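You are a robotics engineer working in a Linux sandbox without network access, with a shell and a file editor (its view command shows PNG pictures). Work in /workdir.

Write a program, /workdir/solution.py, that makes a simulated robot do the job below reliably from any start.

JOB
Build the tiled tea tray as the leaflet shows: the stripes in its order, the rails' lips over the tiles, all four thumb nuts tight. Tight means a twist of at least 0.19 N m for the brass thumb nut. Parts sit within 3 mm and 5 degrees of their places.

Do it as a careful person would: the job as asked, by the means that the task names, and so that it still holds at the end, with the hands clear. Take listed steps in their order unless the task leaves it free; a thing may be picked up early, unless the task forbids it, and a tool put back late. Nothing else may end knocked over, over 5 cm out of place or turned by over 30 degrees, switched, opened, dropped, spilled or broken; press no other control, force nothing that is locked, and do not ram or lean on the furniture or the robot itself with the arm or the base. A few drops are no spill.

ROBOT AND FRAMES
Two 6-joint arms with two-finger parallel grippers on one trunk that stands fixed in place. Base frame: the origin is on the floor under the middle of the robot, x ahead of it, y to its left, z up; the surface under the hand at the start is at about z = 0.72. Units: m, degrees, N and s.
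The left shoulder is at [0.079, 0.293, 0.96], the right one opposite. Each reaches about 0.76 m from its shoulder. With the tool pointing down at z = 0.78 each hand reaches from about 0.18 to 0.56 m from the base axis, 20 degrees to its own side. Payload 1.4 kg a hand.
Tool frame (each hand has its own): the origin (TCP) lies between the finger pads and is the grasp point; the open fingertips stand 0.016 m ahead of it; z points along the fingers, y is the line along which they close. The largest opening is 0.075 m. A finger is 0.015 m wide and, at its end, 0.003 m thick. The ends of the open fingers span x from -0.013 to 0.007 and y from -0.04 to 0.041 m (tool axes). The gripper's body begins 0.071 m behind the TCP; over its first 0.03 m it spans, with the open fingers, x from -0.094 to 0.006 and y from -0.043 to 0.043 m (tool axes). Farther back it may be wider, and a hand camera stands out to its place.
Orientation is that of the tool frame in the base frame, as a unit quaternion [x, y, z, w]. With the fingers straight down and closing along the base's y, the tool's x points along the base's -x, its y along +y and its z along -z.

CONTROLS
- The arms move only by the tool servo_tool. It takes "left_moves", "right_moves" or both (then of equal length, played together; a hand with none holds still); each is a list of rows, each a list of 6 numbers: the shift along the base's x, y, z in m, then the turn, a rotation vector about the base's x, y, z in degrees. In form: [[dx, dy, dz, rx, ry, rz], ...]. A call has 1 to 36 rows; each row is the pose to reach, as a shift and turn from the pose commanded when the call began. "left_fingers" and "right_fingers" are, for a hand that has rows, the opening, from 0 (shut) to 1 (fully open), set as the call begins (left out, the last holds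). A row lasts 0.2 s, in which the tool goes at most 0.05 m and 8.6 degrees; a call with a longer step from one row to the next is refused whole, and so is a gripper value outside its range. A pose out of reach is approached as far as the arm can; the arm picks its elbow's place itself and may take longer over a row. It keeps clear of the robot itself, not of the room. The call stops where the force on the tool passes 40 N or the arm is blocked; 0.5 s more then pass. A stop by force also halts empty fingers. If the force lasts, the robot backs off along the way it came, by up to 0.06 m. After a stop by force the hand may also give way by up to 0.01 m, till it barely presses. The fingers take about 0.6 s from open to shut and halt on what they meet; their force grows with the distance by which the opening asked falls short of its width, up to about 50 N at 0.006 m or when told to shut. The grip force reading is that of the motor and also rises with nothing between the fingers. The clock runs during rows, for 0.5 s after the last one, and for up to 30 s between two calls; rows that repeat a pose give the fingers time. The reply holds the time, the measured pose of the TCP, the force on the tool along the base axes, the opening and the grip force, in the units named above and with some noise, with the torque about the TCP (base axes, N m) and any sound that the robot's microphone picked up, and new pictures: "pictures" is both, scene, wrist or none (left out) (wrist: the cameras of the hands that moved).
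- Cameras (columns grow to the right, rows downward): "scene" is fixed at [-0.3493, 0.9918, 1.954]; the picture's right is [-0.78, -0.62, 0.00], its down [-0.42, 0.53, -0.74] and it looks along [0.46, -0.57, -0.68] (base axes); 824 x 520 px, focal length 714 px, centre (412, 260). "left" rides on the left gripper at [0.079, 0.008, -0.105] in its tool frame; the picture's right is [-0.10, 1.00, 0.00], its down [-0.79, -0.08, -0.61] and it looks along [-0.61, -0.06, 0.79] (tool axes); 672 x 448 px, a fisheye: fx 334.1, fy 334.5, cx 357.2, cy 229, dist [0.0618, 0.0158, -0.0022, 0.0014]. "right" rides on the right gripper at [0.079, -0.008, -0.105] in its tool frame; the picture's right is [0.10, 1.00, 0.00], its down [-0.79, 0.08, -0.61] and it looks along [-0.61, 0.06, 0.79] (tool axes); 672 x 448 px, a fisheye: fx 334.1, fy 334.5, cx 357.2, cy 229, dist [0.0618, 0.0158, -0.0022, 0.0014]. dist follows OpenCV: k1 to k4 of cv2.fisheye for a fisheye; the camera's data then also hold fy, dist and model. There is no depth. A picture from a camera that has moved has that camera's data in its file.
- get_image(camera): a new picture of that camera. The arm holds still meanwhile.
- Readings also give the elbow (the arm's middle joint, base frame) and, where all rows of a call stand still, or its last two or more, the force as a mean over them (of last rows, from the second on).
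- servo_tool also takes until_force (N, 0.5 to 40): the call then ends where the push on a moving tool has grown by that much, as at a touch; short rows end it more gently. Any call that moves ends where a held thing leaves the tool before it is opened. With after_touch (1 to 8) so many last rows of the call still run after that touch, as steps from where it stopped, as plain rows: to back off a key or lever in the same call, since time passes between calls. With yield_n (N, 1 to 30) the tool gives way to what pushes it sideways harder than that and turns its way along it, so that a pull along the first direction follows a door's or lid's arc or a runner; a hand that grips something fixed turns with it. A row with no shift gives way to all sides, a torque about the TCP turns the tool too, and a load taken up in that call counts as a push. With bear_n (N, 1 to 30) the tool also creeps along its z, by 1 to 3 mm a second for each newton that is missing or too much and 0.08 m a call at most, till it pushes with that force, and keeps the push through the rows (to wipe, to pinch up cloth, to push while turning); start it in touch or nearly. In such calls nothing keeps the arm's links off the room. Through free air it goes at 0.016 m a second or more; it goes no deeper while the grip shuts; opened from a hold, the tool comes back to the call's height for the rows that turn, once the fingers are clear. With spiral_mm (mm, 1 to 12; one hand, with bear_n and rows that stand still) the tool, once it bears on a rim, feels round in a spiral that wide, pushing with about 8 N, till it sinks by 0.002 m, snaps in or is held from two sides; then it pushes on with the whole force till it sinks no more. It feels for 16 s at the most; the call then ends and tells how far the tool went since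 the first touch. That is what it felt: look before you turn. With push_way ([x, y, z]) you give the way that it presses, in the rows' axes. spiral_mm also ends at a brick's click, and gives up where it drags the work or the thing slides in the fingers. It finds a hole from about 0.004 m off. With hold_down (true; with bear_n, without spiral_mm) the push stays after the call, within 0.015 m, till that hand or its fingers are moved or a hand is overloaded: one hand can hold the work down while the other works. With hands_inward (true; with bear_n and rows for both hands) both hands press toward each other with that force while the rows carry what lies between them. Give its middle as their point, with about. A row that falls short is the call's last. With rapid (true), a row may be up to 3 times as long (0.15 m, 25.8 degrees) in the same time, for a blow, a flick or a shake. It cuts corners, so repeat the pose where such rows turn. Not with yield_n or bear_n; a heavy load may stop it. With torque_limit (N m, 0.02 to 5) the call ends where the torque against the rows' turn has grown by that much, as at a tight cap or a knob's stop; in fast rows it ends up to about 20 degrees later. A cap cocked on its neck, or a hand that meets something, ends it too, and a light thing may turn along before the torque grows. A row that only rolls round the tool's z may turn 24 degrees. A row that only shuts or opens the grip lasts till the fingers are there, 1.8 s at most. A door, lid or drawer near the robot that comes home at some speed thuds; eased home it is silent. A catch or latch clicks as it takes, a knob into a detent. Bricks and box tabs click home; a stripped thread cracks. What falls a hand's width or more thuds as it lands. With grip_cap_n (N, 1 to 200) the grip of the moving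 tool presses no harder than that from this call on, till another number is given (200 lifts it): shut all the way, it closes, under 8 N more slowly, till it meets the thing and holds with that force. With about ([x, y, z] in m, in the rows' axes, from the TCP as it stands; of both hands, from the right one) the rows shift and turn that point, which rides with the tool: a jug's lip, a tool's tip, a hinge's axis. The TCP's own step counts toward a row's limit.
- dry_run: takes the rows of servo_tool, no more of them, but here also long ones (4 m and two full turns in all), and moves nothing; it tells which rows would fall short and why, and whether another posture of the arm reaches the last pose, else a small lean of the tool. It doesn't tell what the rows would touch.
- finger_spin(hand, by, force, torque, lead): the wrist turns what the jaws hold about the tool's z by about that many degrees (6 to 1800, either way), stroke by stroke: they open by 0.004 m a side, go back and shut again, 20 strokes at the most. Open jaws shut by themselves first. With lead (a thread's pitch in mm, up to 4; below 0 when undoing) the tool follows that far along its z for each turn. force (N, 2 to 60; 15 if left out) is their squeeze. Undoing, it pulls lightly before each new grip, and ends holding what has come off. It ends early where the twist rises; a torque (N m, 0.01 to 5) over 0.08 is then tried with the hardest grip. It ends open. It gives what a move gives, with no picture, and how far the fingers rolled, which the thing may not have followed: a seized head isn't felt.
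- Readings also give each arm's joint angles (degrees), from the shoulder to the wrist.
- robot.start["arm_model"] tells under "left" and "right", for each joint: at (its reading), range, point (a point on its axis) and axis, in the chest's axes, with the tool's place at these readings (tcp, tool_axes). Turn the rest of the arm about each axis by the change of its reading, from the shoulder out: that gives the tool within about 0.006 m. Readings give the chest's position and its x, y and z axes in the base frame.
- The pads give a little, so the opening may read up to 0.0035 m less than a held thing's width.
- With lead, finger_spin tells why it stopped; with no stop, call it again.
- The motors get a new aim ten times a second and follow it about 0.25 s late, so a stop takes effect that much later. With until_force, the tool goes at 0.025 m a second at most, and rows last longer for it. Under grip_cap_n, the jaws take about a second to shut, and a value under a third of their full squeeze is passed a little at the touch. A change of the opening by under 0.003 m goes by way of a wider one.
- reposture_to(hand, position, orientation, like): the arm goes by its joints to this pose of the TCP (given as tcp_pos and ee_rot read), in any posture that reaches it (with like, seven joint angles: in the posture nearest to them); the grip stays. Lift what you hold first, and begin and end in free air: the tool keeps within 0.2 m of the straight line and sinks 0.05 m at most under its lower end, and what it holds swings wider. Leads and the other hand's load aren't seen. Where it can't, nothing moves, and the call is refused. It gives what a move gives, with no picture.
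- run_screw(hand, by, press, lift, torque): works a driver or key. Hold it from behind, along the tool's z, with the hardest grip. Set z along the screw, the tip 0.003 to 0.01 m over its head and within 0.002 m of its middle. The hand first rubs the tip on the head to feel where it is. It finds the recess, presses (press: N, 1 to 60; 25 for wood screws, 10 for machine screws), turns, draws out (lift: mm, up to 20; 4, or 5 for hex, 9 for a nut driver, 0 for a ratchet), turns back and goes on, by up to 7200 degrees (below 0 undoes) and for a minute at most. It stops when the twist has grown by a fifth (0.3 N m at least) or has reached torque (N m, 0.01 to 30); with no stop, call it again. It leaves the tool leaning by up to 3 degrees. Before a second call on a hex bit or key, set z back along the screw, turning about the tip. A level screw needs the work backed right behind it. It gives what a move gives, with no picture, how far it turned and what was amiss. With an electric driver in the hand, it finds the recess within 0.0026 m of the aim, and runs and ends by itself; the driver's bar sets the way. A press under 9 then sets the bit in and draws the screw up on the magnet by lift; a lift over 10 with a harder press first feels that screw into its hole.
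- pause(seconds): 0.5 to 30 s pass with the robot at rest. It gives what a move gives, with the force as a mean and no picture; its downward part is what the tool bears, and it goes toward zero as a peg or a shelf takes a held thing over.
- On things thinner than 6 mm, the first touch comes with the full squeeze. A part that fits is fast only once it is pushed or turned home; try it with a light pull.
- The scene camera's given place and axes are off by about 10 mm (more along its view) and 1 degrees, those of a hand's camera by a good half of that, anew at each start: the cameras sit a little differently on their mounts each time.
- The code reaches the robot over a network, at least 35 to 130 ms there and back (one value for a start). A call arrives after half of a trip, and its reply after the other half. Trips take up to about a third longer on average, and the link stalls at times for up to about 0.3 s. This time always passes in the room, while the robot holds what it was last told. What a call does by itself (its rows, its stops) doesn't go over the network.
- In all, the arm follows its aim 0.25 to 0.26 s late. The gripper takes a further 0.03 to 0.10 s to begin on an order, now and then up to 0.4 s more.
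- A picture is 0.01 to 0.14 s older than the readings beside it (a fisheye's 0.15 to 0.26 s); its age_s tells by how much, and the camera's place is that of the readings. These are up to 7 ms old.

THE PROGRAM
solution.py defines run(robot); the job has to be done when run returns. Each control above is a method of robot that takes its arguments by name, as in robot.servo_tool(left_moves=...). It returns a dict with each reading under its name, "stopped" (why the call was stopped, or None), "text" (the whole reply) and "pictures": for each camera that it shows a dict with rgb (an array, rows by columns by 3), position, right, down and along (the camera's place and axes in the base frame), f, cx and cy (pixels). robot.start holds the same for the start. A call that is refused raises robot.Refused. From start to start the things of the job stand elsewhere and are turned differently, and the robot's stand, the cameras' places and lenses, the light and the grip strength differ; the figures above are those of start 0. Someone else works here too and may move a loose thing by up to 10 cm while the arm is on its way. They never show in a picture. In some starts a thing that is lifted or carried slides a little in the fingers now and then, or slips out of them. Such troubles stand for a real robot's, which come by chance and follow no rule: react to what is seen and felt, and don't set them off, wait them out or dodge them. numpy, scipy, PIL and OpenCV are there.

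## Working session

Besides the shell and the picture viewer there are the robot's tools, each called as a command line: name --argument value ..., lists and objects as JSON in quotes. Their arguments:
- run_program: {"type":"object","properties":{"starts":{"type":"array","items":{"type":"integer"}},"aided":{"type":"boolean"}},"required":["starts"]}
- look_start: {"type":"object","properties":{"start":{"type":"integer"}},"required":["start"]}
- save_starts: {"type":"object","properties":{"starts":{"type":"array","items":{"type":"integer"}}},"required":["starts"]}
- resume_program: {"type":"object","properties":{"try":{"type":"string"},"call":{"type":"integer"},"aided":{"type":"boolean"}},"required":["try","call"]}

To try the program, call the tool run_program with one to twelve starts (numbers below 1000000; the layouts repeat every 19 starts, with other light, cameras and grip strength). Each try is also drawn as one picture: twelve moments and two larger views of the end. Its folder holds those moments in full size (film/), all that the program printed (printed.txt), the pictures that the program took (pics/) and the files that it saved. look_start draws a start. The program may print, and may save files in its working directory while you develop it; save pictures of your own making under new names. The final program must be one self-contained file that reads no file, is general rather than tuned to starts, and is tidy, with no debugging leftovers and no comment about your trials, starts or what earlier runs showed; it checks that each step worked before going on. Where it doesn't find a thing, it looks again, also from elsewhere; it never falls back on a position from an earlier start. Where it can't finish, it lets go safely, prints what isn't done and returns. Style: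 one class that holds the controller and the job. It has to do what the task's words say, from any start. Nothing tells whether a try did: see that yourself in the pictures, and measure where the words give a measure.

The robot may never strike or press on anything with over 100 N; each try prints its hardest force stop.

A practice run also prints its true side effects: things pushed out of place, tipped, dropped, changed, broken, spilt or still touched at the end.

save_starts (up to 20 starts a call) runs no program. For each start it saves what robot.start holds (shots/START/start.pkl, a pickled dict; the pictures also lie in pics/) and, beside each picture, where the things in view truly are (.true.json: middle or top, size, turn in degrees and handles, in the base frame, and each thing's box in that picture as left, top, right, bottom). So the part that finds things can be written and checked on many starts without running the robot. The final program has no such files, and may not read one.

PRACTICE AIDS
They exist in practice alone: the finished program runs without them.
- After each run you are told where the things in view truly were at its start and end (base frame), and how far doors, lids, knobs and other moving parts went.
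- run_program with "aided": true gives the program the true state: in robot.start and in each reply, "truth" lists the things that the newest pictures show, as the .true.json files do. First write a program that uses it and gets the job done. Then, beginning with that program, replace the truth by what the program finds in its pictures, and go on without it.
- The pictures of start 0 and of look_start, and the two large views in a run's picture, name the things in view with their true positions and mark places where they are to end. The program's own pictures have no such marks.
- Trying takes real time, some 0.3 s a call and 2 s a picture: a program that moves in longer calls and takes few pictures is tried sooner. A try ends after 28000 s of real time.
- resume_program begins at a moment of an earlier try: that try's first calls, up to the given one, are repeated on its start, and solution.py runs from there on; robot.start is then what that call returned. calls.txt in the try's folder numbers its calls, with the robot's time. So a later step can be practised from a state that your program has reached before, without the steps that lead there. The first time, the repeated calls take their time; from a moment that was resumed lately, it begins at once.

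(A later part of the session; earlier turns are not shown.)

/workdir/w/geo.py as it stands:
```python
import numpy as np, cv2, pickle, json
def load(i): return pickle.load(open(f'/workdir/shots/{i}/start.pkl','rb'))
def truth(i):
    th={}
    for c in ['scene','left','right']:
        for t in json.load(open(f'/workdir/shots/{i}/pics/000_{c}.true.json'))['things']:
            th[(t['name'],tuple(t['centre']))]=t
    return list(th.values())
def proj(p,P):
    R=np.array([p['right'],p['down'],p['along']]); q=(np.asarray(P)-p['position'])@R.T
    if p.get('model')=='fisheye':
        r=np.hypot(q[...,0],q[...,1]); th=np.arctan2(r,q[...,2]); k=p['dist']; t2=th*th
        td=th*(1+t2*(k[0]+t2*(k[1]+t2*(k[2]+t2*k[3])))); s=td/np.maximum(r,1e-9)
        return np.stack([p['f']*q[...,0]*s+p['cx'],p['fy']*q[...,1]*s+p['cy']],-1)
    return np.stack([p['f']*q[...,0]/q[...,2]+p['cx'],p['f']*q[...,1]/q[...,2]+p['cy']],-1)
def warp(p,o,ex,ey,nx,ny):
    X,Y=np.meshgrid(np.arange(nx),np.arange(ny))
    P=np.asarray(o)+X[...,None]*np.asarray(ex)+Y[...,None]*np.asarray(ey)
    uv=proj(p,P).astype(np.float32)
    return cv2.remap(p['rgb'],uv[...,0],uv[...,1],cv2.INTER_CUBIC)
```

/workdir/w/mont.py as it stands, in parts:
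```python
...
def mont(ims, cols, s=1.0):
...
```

run_program --starts '[0]' --aided true

```text
start 0: the program ran to its end; ended at 64 s after 68 calls; force stops 0; side effects: none; picture: runs/003_start0/film.png
truly, at the start (base frame, m): walnut base board middle [0.42, -0.06, 0.746], turned -90.0 degrees; wide white tile middle [0.537, 0.188, 0.733], turned -89.0 degrees; narrow grey tile middle [0.6, 0.121, 0.731], turned -112.0 degrees; wide white tile middle [0.535, 0.315, 0.733], turned -89.0 degrees; narrow black tile middle [0.536, 0.275, 0.733], turned -89.0 degrees; wide beige tile middle [0.662, 0.246, 0.725], turned -5.0 degrees; narrow black tile middle [0.381, 0.193, 0.733], turned -89.0 degrees; wide white tile middle [0.382, 0.153, 0.733], turned -89.0 degrees; narrow grey tile middle [0.534, 0.355, 0.733], turned -89.0 degrees; wide beige tile middle [0.38, 0.266, 0.733], turned -89.0 degrees; narrow grey tile middle [0.38, 0.226, 0.733], turned -89.0 degrees; wide white tile middle [0.379, 0.313, 0.733], turned -89.0 degrees; narrow black tile middle [0.378, 0.353, 0.733], turned -89.0 degrees; long rail middle [0.48, -0.28, 0.735], turned 0.0 degrees; handle bar middle [0.55, -0.403, 0.749], turned -90.0 degrees; long rail middle [0.48, -0.338, 0.735], turned 0.0 degrees
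truly, at the end (base frame, m): walnut base board middle [0.42, -0.06, 0.746], turned -90.0 degrees; wide white tile middle [0.537, 0.188, 0.733], turned -89.0 degrees; narrow grey tile middle [0.6, 0.121, 0.731], turned -112.0 degrees; wide white tile middle [0.535, 0.315, 0.733], turned -89.0 degrees; narrow black tile middle [0.536, 0.275, 0.733], turned -89.0 degrees; wide beige tile middle [0.662, 0.246, 0.725], turned -5.0 degrees; narrow black tile middle [0.381, 0.193, 0.733], turned -89.0 degrees; wide white tile middle [0.382, 0.153, 0.733], turned -89.0 degrees; narrow grey tile middle [0.534, 0.355, 0.733], turned -89.0 degrees; wide beige tile middle [0.38, 0.266, 0.733], turned -89.0 degrees; narrow grey tile middle [0.38, 0.226, 0.733], turned -89.0 degrees; wide white tile middle [0.379, 0.313, 0.733], turned -89.0 degrees; narrow black tile middle [0.378, 0.353, 0.733], turned -89.0 degrees; long rail middle [0.48, -0.28, 0.735], turned 0.0 degrees; handle bar middle [0.55, -0.403, 0.749], turned -90.0 degrees; long rail middle [0.48, -0.338, 0.735], turned 0.0 degrees
ight [ 0.4   -0.216  0.88 ] t 41.0 err [-0.7 -0.7  0.6] [ 0.   -0.11  0.23] [1.3, -0.3, 0.2] None 0.74
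right [ 0.4   -0.215  0.88 ] t 41.8 err [-0.9 -0.5  0.5] [ 0.   -0.11  0.23] [-1.4, -1.3, -0.5] None 0.75
right [ 0.4   -0.216  0.88 ] t 42.5 err [-0.9  0.5  0.5] [ 0.   -0.11  0.23] [-1.0, -0.1, -1.1] None 0.83
right [ 0.4   -0.217  0.88 ] t 43.3 err [-1.   0.5  0.3] [ 0.   -0.11  0.11] [2.0, -0.3, -0.4] None 0.94
right [ 0.4   -0.218  0.88 ] t 44.0 err [-1.1  0.3  0. ] [0. 0. 0.] [1.9, 1.8, -0.9] None 1.27
right [ 0.4   -0.219  0.88 ] t 44.8 err [-1.   0.8  0.6] [0. 0. 0.] [-1.8, 0.2, -2.0] None 0.75
right [ 0.4  -0.22  0.88] t 45.5 err [-0.7 -0.5  0. ] [0. 0. 0.] [0.2, 0.7, -0.7] None 0.8
right [ 0.4   -0.22   0.881] t 46.3 err [0.6 0.1 0.2] [ 0.11 -0.23  0.  ] [1.1, 0.9, -0.6] None 0.79
right [ 0.4   -0.22   0.882] t 47.1 err [0.8 0.2 0.1] [ 0.   -0.23  0.  ] [-2.2, -1.5, -0.1] None 0.8
right [ 0.4   -0.22   0.883] t 47.8 err [ 0.6  0.1 -0.4] [ 0.   -0.11  0.  ] [-2.3, -0.3, -1.5] None 0.78
right [ 0.4   -0.22   0.884] t 48.6 err [ 0.1 -0.2  0. ] [ 0.   -0.11  0.  ] [0.2, 0.4, -1.5] None 0.83
right [ 0.4   -0.22   0.885] t 49.4 err [0.5 0.  0. ] [ 0.   -0.11  0.  ] [-1.3, -0.8, -1.2] None 1.39
right [ 0.4   -0.22   0.884] t 50.1 err [0.6 0.2 0.8] [ 0.   -0.11  0.  ] [0.2, 0.4, 0.5] None 0.81
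right [ 0.4   -0.22   0.883] t 50.9 err [0.4 0.1 1.1] [ 0.   -0.11  0.  ] [-0.1, -0.4, 1.5] None 0.73
right [ 0.4   -0.22   0.882] t 51.6 err [0.3 0.3 1.1] [ 0.   -0.11  0.  ] [1.2, -0.8, 0.2] None 0.73
right [ 0.4   -0.22   0.881] t 52.4 err [0.1 0.5 0.6] [ 0.   -0.11  0.11] [0.5, -0.1, 1.7] None 0.84
right [ 0.4  -0.22  0.88] t 53.2 err [-1.   1.1  1.2] [0.   0.   0.11] [1.0, -0.9, -0.5] None 0.78
right [ 0.35 -0.35  0.95] t 54.7 err [-0.5  0.1 -0.7] [-0.34  0.   -0.11] [1.2, 0.5, -1.1] None 1.41
left [0.4  0.1  0.92] t 56.9 err [0.  0.6 0.9] [ 0.    0.11 -0.23] [-7.4, 3.3, -1.9] None 2.6
  pic 1.82
left [0.38 0.07 0.81] t 58.4 err [-1.  -0.5 -0.8] [ 0.    0.11 -0.23] [0.0, 0.1, 2.2] None 1.28
  pic 1.82
left [0.38 0.23 0.8 ] t 60.2 err [-0.4 -0.5 -2.7] [0.23 0.34 0.11] [3.5, 0.2, -0.9] None 1.78
  pic 1.93
left [0.38 0.23 0.8 ] t 62.2 err [-0.1 -0.5 -2.4] [0.   0.23 0.  ] [-0.5, 0.3, 0.8] None 1.92
  pic 1.8
left [0.6  0.15 0.85] t 64.3 err [-0.1 -1.1 -1.3] [ 0.14  0.2  -0.07] [-4.8, 0.2, -0.5] None 2.03
  pic 1.62
left hand would fall short: row 1 (row 1: the arm is stretched; short by 0.136 m and 0.0 degrees; no clear posture reaches the last pose from here)
```

```bash
cd /workdir; ls runs/003_start0 runs/003_start0/film; head -60 runs/003_start0/printed.txt | cut -c1-330 | grep -v '^left_\|^  pic'; head -5 runs/003_start0/calls.txt | cut -c1-200; python3 - <<'E'
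import sys; sys.path.insert(0,'/workdir/w')
from geo import *; from mont import mont
L=pickle.load(open('runs/003_start0/log.pkl','rb'))
ims={r['tag']:list(r['pictures'].values())[0]['rgb'][...,::-1] for r in L}
cv2.imwrite('w/a.png',mont([ims[k] for k in 'bcefgh'],2))
cv2.imwrite('w/b.png',mont([ims[k] for k in 'ijklnq'],2))
E
```

```text
runs/003_start0:
calls.txt
film
film.png
log.pkl
pics
printed.txt
solution.py

runs/003_start0/film:
00_0s.png
01_6s.png
02_12s.png
03_17s.png
04_27s.png
05_33s.png
06_38s.png
07_43s.png
08_49s.png
09_55s.png
10_60s.png
11_64s.png
/workdir/runs/003_start0 2 ['Refused', '__class__', '__delattr__', '__dict__', '__dir__', '__doc__', '__eq__', '__firstlineno__', '__format__', '__ge__', '__getattr__', '__getattribute__', '__getstate__', '__gt__', '__hash__', '__init__', '__init_subclass__', '__le__', '__lt__', '__module__', '__ne__', '__new__', '__reduce__', '
left [0.33 0.35 0.95] t 1.8 err [ 2.4  0.5 -2.4] [0.46 0.11 0.11] [-2.4, -0.4, -2.4] None 1.58
t: 1.8
right_tcp_pos: [0.3487, -0.187, 0.9671]
right_ee_rot: [-0.001, 1.0, -0.001, 0.002]
right_force: [-1.0, 0.6, -1.0]
right_moment: [0.01, 0.0, 0.0]
right_finger_gap: 0.075
right_finger_force: 0.1
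right_joint angles: [18.8, 17.3, 0.0, 87.4, 75.1, 90.1, 18.7]
right_elbow: [0.1531, -0.2691, 1.2127]
left joints allow a turn about the tool's z of: [110.0, -130.0]
chest position: [-0.0, 0.0, 0.9601]
chest axes: [[1.0, 0.0, 0.0], [0.0, 1.0, 0.0], [0.0, 0.0, 1.0]]
right [ 0.4  -0.1   0.92] t 3.2 err [ 0.8 -0.2  2.6] [ 0.23 -0.34  0.34] [-6.3, -4.4, -1.5] None 1.47
taken dict_keys(['stopped', 'text', 'taken', 'truth', 'pictures', 'tag'])
right [ 0.4  -0.19  0.83] t 4.8 err [0.4 2.5 3.4] [-0.11 -0.11 -0.11] [1.1, 0.6, 0.3] None 1.67
right [ 0.33 -0.19  0.8 ] t 6.0 err [ 1.1 -0.3 -0.3] [-0.11  0.    0.11] [1.8, 0.2, -0.1] None 1.22
right [ 0.4  -0.06  0.8 ] t 7.7 err [ 1.1  3.1 -1.7] [ 0.23 -0.23  0.34] [-5.5, -3.3, 0.9] None 1.65
right [ 0.4  -0.06  0.8 ] t 10.1 err [ 1.2  2.7 -1.8] [0.11 0.11 0.  ] [0.4, 0.5, 1.0] None 2.02
right [ 0.4  -0.06  0.8 ] t 11.9 err [ 1.   2.9 -1.9] [0.11 0.11 0.  ] [0.7, 0.4, 1.4] None 1.65
right [ 0.36 -0.3   0.8 ] t 14.2 err [-0.5 -0.8  0.7] [-0.34  0.23 -0.11] [3.4, 0.1, -0.3] None 1.96
right [ 0.36 -0.42  0.79] t 15.8 err [ 2.1 -1.4  3.8] [-0.34  0.   -0.23] [-2.8, 1.3, 0.3] None 1.66
right [ 0.48 -0.42  0.81] t 17.4 err [-0.4 -0.4  1. ] [-0.34 -0.11  0.11] [-4.7, 1.4, 0.6] None 1.56
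right [ 0.48 -0.42  0.85] t 20.0 err [ 0.4 -0.2 -0.8] [-0.1   0.06  0.1 ] [6.0, -3.1, 0.4] None 2.22
right [ 0.4  -0.22  0.83] t 22.1 err [-1.5 -1.6 -0.8] [0.15 0.18 0.3 ] [2.1, -0.2, -0.9] None 1.73
right [ 0.4  -0.22  0.83] t 27.3 err [-0.7 -0.5  0.3] [-0.1   0.35 -0.11] [2.2, 0.8, -0.7] None 4.81
right [ 0.4  -0.22  0.88] t 30.3 err [ 0.5 -0.4 -1.1] [0.   0.   0.23] [0.0, -0.6, -1.0] None 2.97
right [ 0.401 -0.22   0.88 ] t 31.1 err [ 1.  -0.3  0.9] [ 0.11 -0.23  0.23] [-1.6, 0.2, 0.0] None 0.87
right [ 0.402 -0.22   0.88 ] t 31.9 err [ 0.9 -0.9  1.1] [ 0.11 -0.23  0.11] [-3.1, -0.8, -0.8] None 0.87
right [ 0.403 -0.22   0.88 ] t 32.6 err [-0.1 -0.9  1.1] [ 0.11 -0.34  0.11] [-3.2, -1.2, -0.1] None 0.86
right [ 0.404 -0.22   0.88 ] t 33.4 err [ 0.1 -0.2  0.3] [ 0.11 -0.23  0.11] [-5.8, -0.7, 0.0] None 1.29
right [ 0.405 -0.22   0.88 ] t 34.1 err [0.  0.  0.5] [ 0.11 -0.23  0.11] [-4.8, -1.4, -0.3] None 0.84
right [ 0.404 -0.22   0.88 ] t 34.9 err [0.5 0.2 0.3] [ 0.11 -0.23  0.23] [1.6, 0.4, -1.0] None 0.77
right [ 0.403 -0.22   0.88 ] t 35.7 err [-0.7 -0.2 -0.3] [0.   0.   0.23] [3.1, 0.7, -0.5] None 0.86
right [ 0.402 -0.22   0.88 ] t 36.4 err [-0.6  0.3  0.3] [0.   0.   0.23] [3.1, 0.3, 0.4] None 0.85
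right [ 0.401 -0.22   0.88 ] t 37.2 err [-1.5 -0.3  0.2] [0.   0.11 0.11] [-2.2, -0.8, -1.0] None 0.79
right [ 0.4  -0.22  0.88] t 37.9 err [-0.6 -0.4  0.9] [0.   0.   0.11] [2.2, 1.2, -1.1] None 0.78
right [ 0.4   -0.219  0.88 ] t 38.7 err [-0.3 -0.3  1. ] [ 0.   -0.11  0.23] [-5.6, -1.3, -0.9] None 1.31
right [ 0.4   -0.218  0.88 ] t 39.5 err [-0.6 -0.3  0.2] [ 0.   -0.11  0.23] [-2.9, -0.4, -0.3] None 0.86
1 1.8 s servo_tool
2 3.2 s servo_tool
3 3.2 s get_image
4 4.8 s servo_tool
5 4.8 s get_image
```

View /workdir/w/a.png

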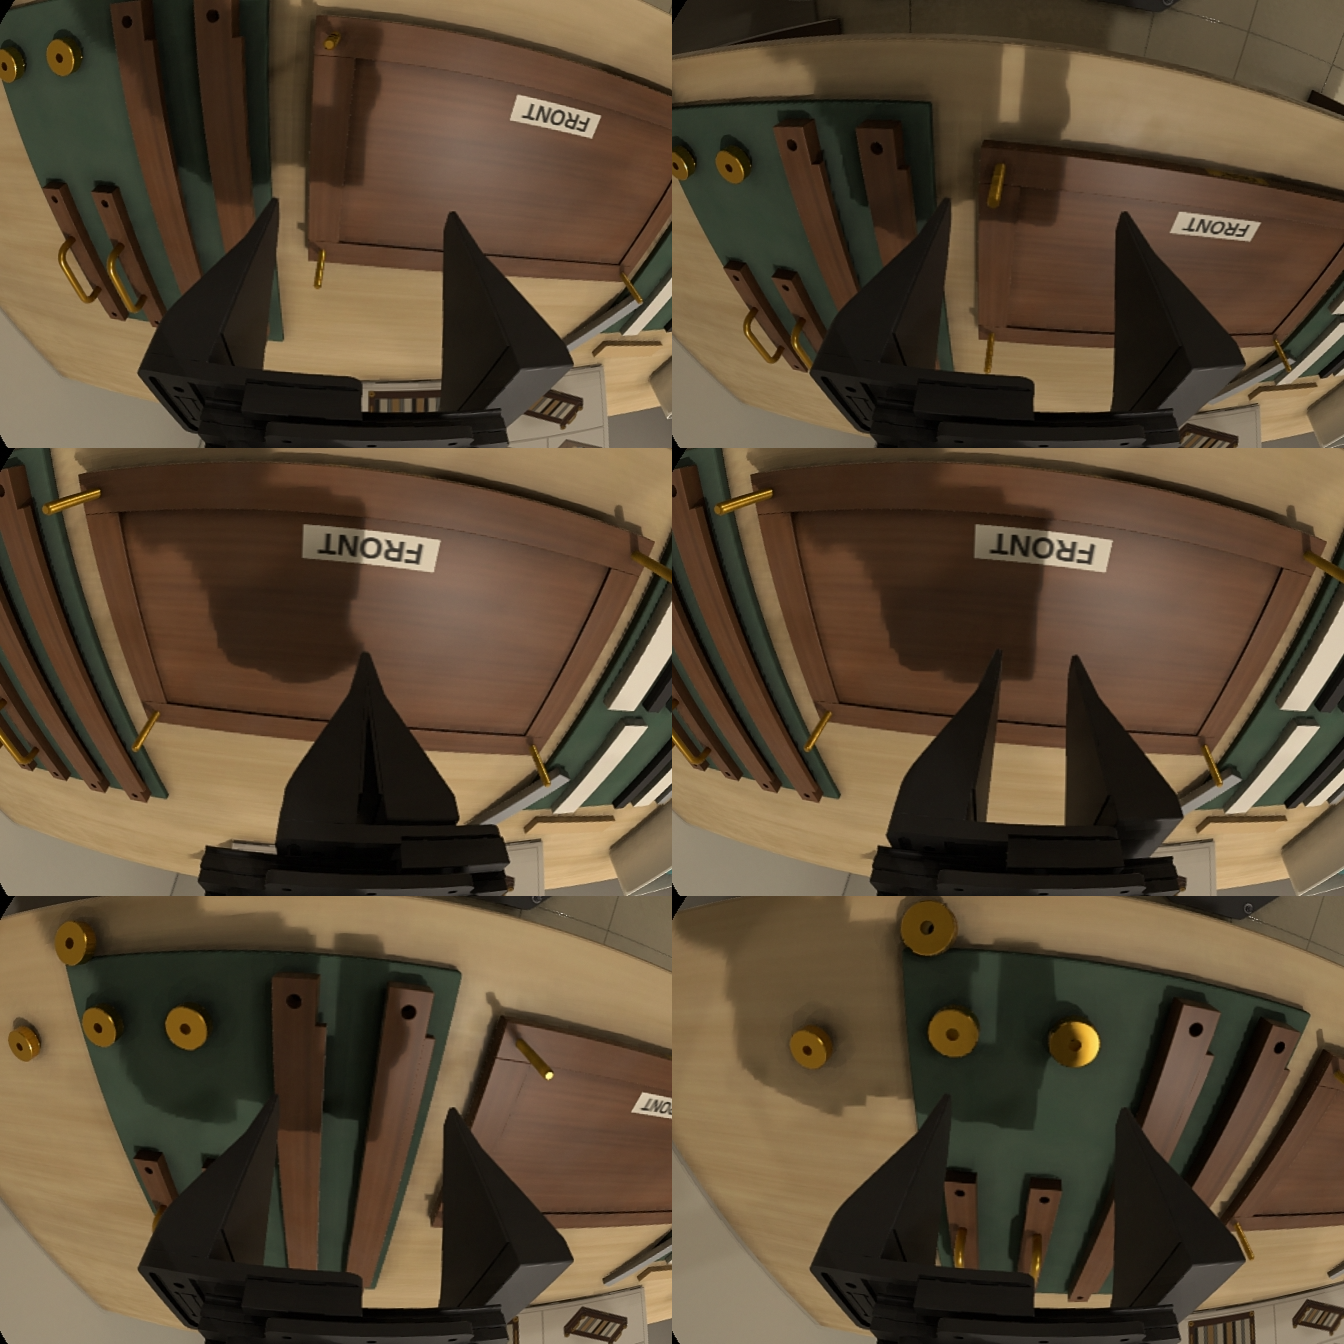

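View /workdir/w/b.png

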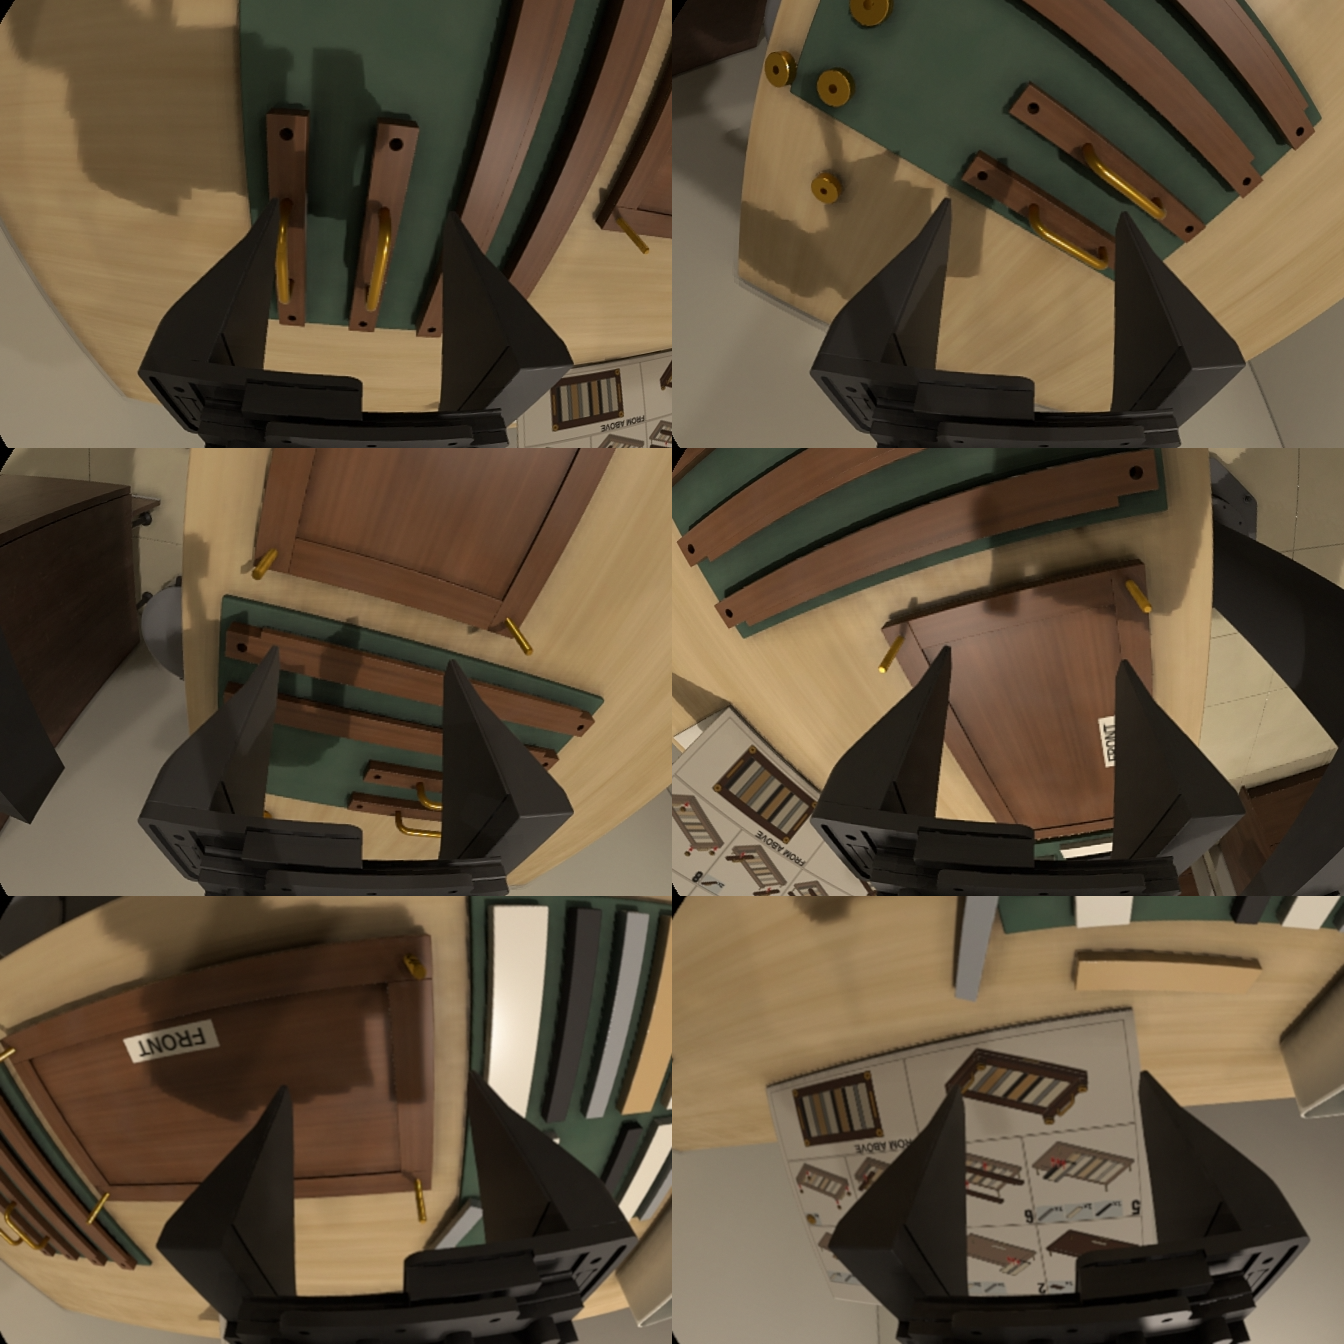

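```bash
cd /workdir
cat > w/ov.py <<'E'
import sys; sys.path.insert(0,'/workdir/w')
from geo import *; from mont import mont
def rect(c,yaw,sx,sy,z):
    a=np.radians(yaw); ex=np.array([np.cos(a),np.sin(a),0]); ey=np.array([-np.sin(a),np.cos(a),0]); c=np.array([c[0],c[1],z])
    P=[c+ex*sx/2*i+ey*sy/2*j for i,j in[(1,1),(1,-1),(-1,-1),(-1,1),(1,1)]]
    return np.vstack([np.linspace(P[k],P[k+1],20) for k in range(4)])
def line(im,p,P,s,col=(0,0,255)):
    uv=(proj(p,P)+.5)*s-.5
    cv2.polylines(im,[np.round(uv*16).astype(np.int32)],False,col,1,cv2.LINE_AA,4)
if __name__=='__main__':
  L=pickle.load(open('runs/003_start0/log.pkl','rb'))
  ims=[]
  for r in L:
    if r['tag'] not in 'aeklmn':continue
    p=list(r['pictures'].values())[0]; im=p['rgb'][...,::-1].copy()
    for t in truth(0):
        z=t['foot_top_z'][1] if ('tile' in t['name'] or 'rail' in t['name']) else t['foot_top_z'][0]+.014
        line(im,p,rect(t['centre'],t['yaw'],*t['size'][:2],z),1,(0,255,255))
    ims.append(im)
  cv2.imwrite('w/a.png',mont(ims,2))
E
python3 w/ov.py
```

```text
(no output)
```

View /workdir/w/a.png

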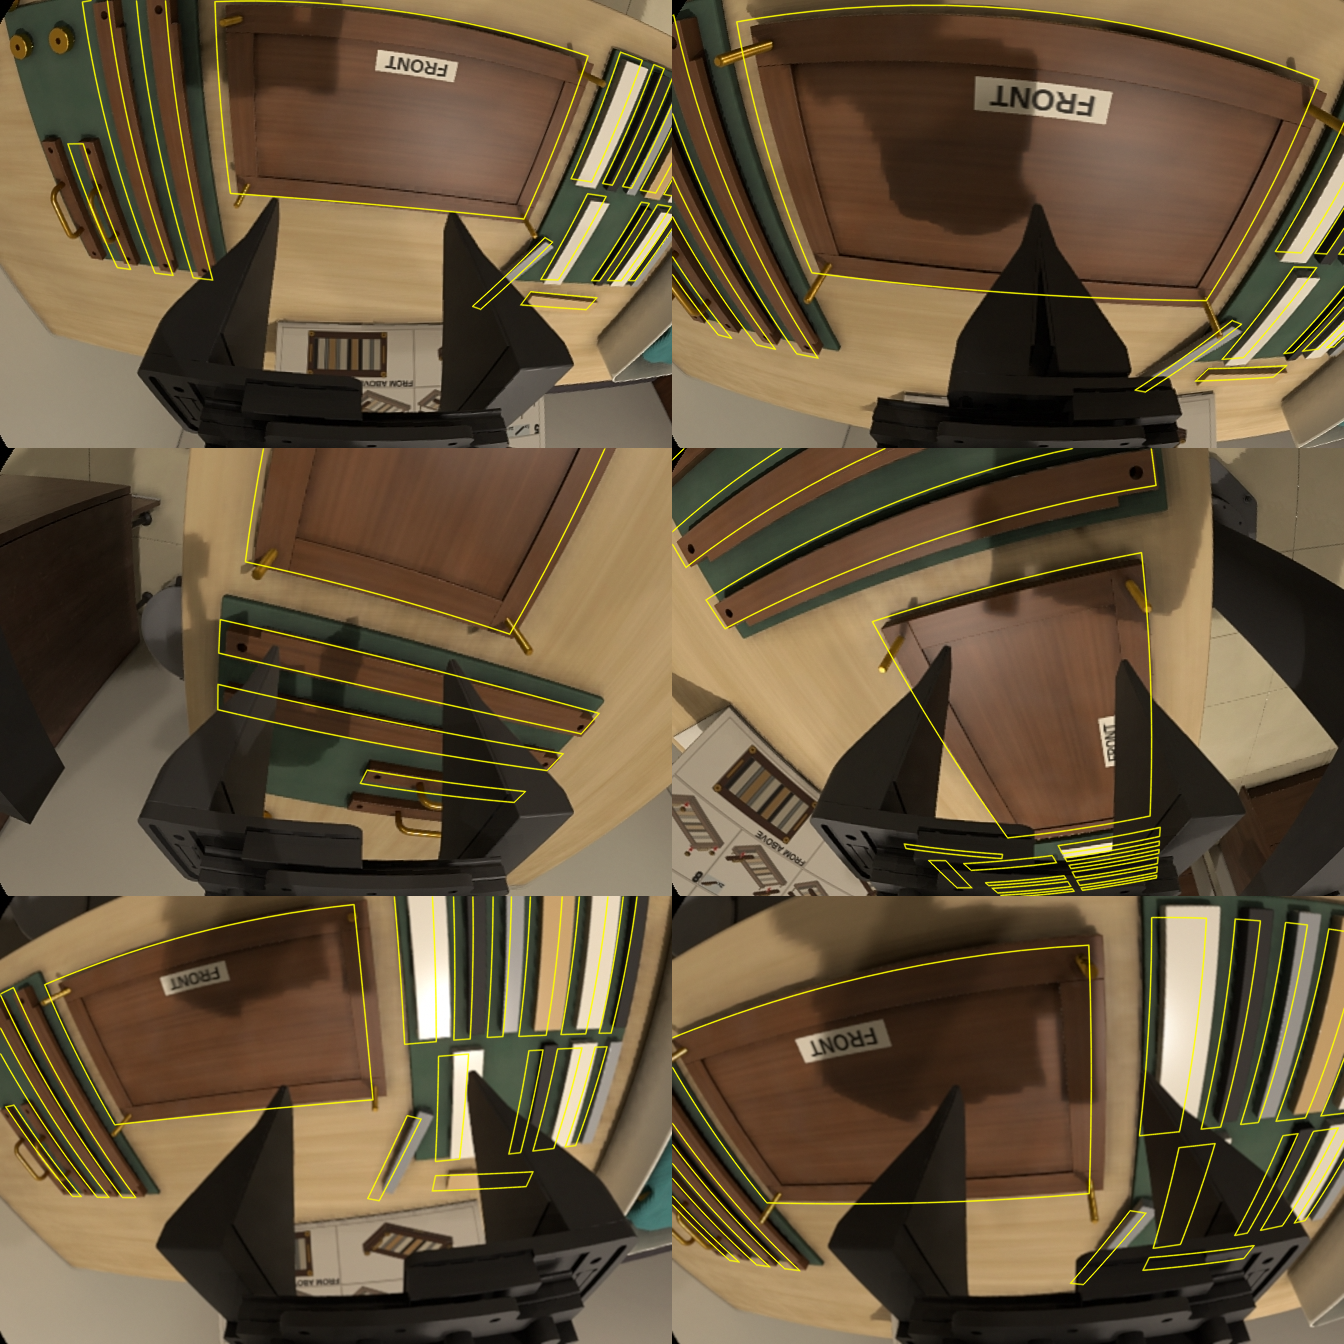

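```bash
cd /workdir; python3 - <<'E'
import pickle
L=pickle.load(open('runs/003_start0/log.pkl','rb'))
for r in L:
    if r['tag'] in 'h': print(r['text'][:300]); print(r['truth'])
E
cat > solution.py <<'E'
import numpy as np, pickle, time, os
from scipy.spatial.transform import Rotation as Rot
DOWN=np.diag([-1.,1,-1])
def run(robot):
    t00=time.time(); print('wall',t00)
    log=[]
    cmd={h:(np.array(robot.start[h+'_tcp_pos']),Rot.from_quat(robot.start[h+'_ee_rot']).as_matrix()) for h in('left','right')}
    def move(h,p,R=DOWN,pic=None,f=None,hold=1,**k):
        p0,R0=cmd[h]; p=np.array(p,float); rv=Rot.from_matrix(R@R0.T).as_rotvec(degrees=True)
        n=int(max(np.linalg.norm(p-p0)/.048,np.linalg.norm(rv)/8.4))+1
        rows=[list(np.r_[(p-p0),rv]*min(1,(i+1)/n)) for i in range(n+hold)]
        a={h+'_moves':rows}
        if f is not None:a[h+'_fingers']=f
        t=time.time()
        if pic: a['pictures']='wrist'
        r=robot.servo_tool(**a,**k); cmd[h]=(p,R)
        t1=time.time()
        Rm=Rot.from_quat(r[h+'_ee_rot']).as_matrix()
        print(h,p.round(3),'t',r['t'],'err',np.round((np.array(r[h+'_tcp_pos'])-p)*1000,1),np.round(Rot.from_matrix(Rm@R.T).as_rotvec(degrees=True),2),r[h+'_force'],r['stopped'],round(t1-t,2))
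        if pic:
            r['tag']=pic; r['hand']=h; log.append(r)
        return r
    def Y(yaw,tilt=0): return Rot.from_euler('z',yaw,degrees=True).as_matrix()@Rot.from_euler('y',-tilt,degrees=True).as_matrix()@DOWN
    T=robot.start['truth']; T=T['things'] if isinstance(T,dict) else T
    b=np.array([t for t in T if 'board' in t['name']][0]['centre']); bx,by=b[:2]
    for h,s,o in(('right',-1,'left'),('left',1,'right')):
        move(o,[.3,-s*.42,.95])
        for k,(dx,dy,z,yaw,tilt) in enumerate([(-.02,.08,.92,0,0),(-.05,.14,.82,0,0),(-.02,0,.81,0,0),(-.02,-.07,.81,0,15),(-.09,.02,.84,0,20),(.0,.1,.84,0,-12),
              (.0,.1,.84,-s*50,0),(-.02,.08,.83,-s*85,0),(-.02,.08,.83,-s*85,25),(-.02,.08,.86,-s*30,30),(-.02,.05,.86,s*35,0),(-.02,.03,.85,s*70,0),(-.02,.08,.92,0,0)]):
            move(h,[bx+dx,by+s*dy,z],Y(yaw,tilt),pic=f'{h}{k}',f=[1,.5,0][k%3],hold=3)
        if h=='right':
            move(h,[bx-.06,by-.36,.82],Y(0,0),pic='n0',f=1)
            move(h,[bx-.06,by-.30,.79],Y(-80,20),pic='n1')
            move(h,[bx+.12,by-.27,.81],Y(-70,30),pic='n2')
            move(h,[bx+.0,by-.31,.79],Y(60,25),pic='n3')
            move(h,[bx-.06,by-.30,.88])
    pickle.dump(log,open('log.pkl','wb'))
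    print('wall',time.time(),time.time()-t00)
E
```

```text
taken
[{'name': 'walnut base board', 'centre': [0.42, -0.06, 0.746], 'size': [0.33, 0.188, 0.052], 'yaw': -90.0, 'tilt': 0, 'foot_top_z': [0.72, 0.772]}, {'name': 'wide white tile', 'centre': [0.537, 0.188, 0.733], 'size': [0.03, 0.14, 0.01], 'yaw': -89.0, 'tilt': 0, 'foot_top_z': [0.728, 0.738]}, {'name': 'narrow grey tile', 'centre': [0.6, 0.121, 0.731], 'size': [0.016, 0.14, 0.01], 'yaw': -112.0, 'tilt': 10, 'foot_top_z': [0.72, 0.742]}, {'name': 'wide white tile', 'centre': [0.535, 0.315, 0.733], 'size': [0.03, 0.14, 0.01], 'yaw': -89.0, 'tilt': 0, 'foot_top_z': [0.728, 0.738]}, {'name': 'narrow black tile', 'centre': [0.536, 0.275, 0.733], 'size': [0.016, 0.14, 0.01], 'yaw': -89.0, 'tilt': 0, 'foot_top_z': [0.728, 0.738]}, {'name': 'wide beige tile', 'centre': [0.662, 0.246, 0.725], 'size': [0.03, 0.14, 0.01], 'yaw': -5.0, 'tilt': 0, 'foot_top_z': [0.72, 0.73]}, {'name': 'narrow black tile', 'centre': [0.381, 0.193, 0.733], 'size': [0.016, 0.14, 0.01], 'yaw': -89.0, 'tilt': 0, 'foot_top_z': [0.728, 0.738]}, {'name': 'wide white tile', 'centre': [0.382, 0.153, 0.733], 'size': [0.03, 0.14, 0.01], 'yaw': -89.0, 'tilt': 0, 'foot_top_z': [0.728, 0.738]}, {'name': 'narrow grey tile', 'centre': [0.534, 0.355, 0.733], 'size': [0.016, 0.14, 0.01], 'yaw': -89.0, 'tilt': 0, 'foot_top_z': [0.728, 0.738]}, {'name': 'wide beige tile', 'centre': [0.38, 0.266, 0.733], 'size': [0.03, 0.14, 0.01], 'yaw': -89.0, 'tilt': 0, 'foot_top_z': [0.728, 0.738]}, {'name': 'narrow grey tile', 'centre': [0.38, 0.226, 0.733], 'size': [0.016, 0.14, 0.01], 'yaw': -89.0, 'tilt': 0, 'foot_top_z': [0.728, 0.738]}, {'name': 'wide white tile', 'centre': [0.379, 0.313, 0.733], 'size': [0.03, 0.14, 0.01], 'yaw': -89.0, 'tilt': 0, 'foot_top_z': [0.728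, 0.738]}, {'name': 'narrow black tile', 'centre': [0.378, 0.353, 0.733], 'size': [0.016, 0.14, 0.01], 'yaw': -89.0, 'tilt': 0, 'foot_top_z': [0.728, 0.738]}, {'name': 'long rail', 'centre': [0.48, -0.28, 0.735], 'size': [0.33, 0.028, 0.014], 'yaw': 0.0, 'tilt': 0, 'foot_top_z': [0.728, 0.742]}, {'name': 'handle bar', 'centre': [0.55, -0.403, 0.749], 'size': [0.023, 0.188, 0.041], 'yaw': -90.0, 'tilt': 0, 'foot_top_z': [0.728, 0.769]}, {'name': 'long rail', 'centre': [0.48, -0.338, 0.735], 'size': [0.33, 0.028, 0.014], 'yaw': 0.0, 'tilt': 0, 'foot_top_z': [0.728, 0.742]}]
```

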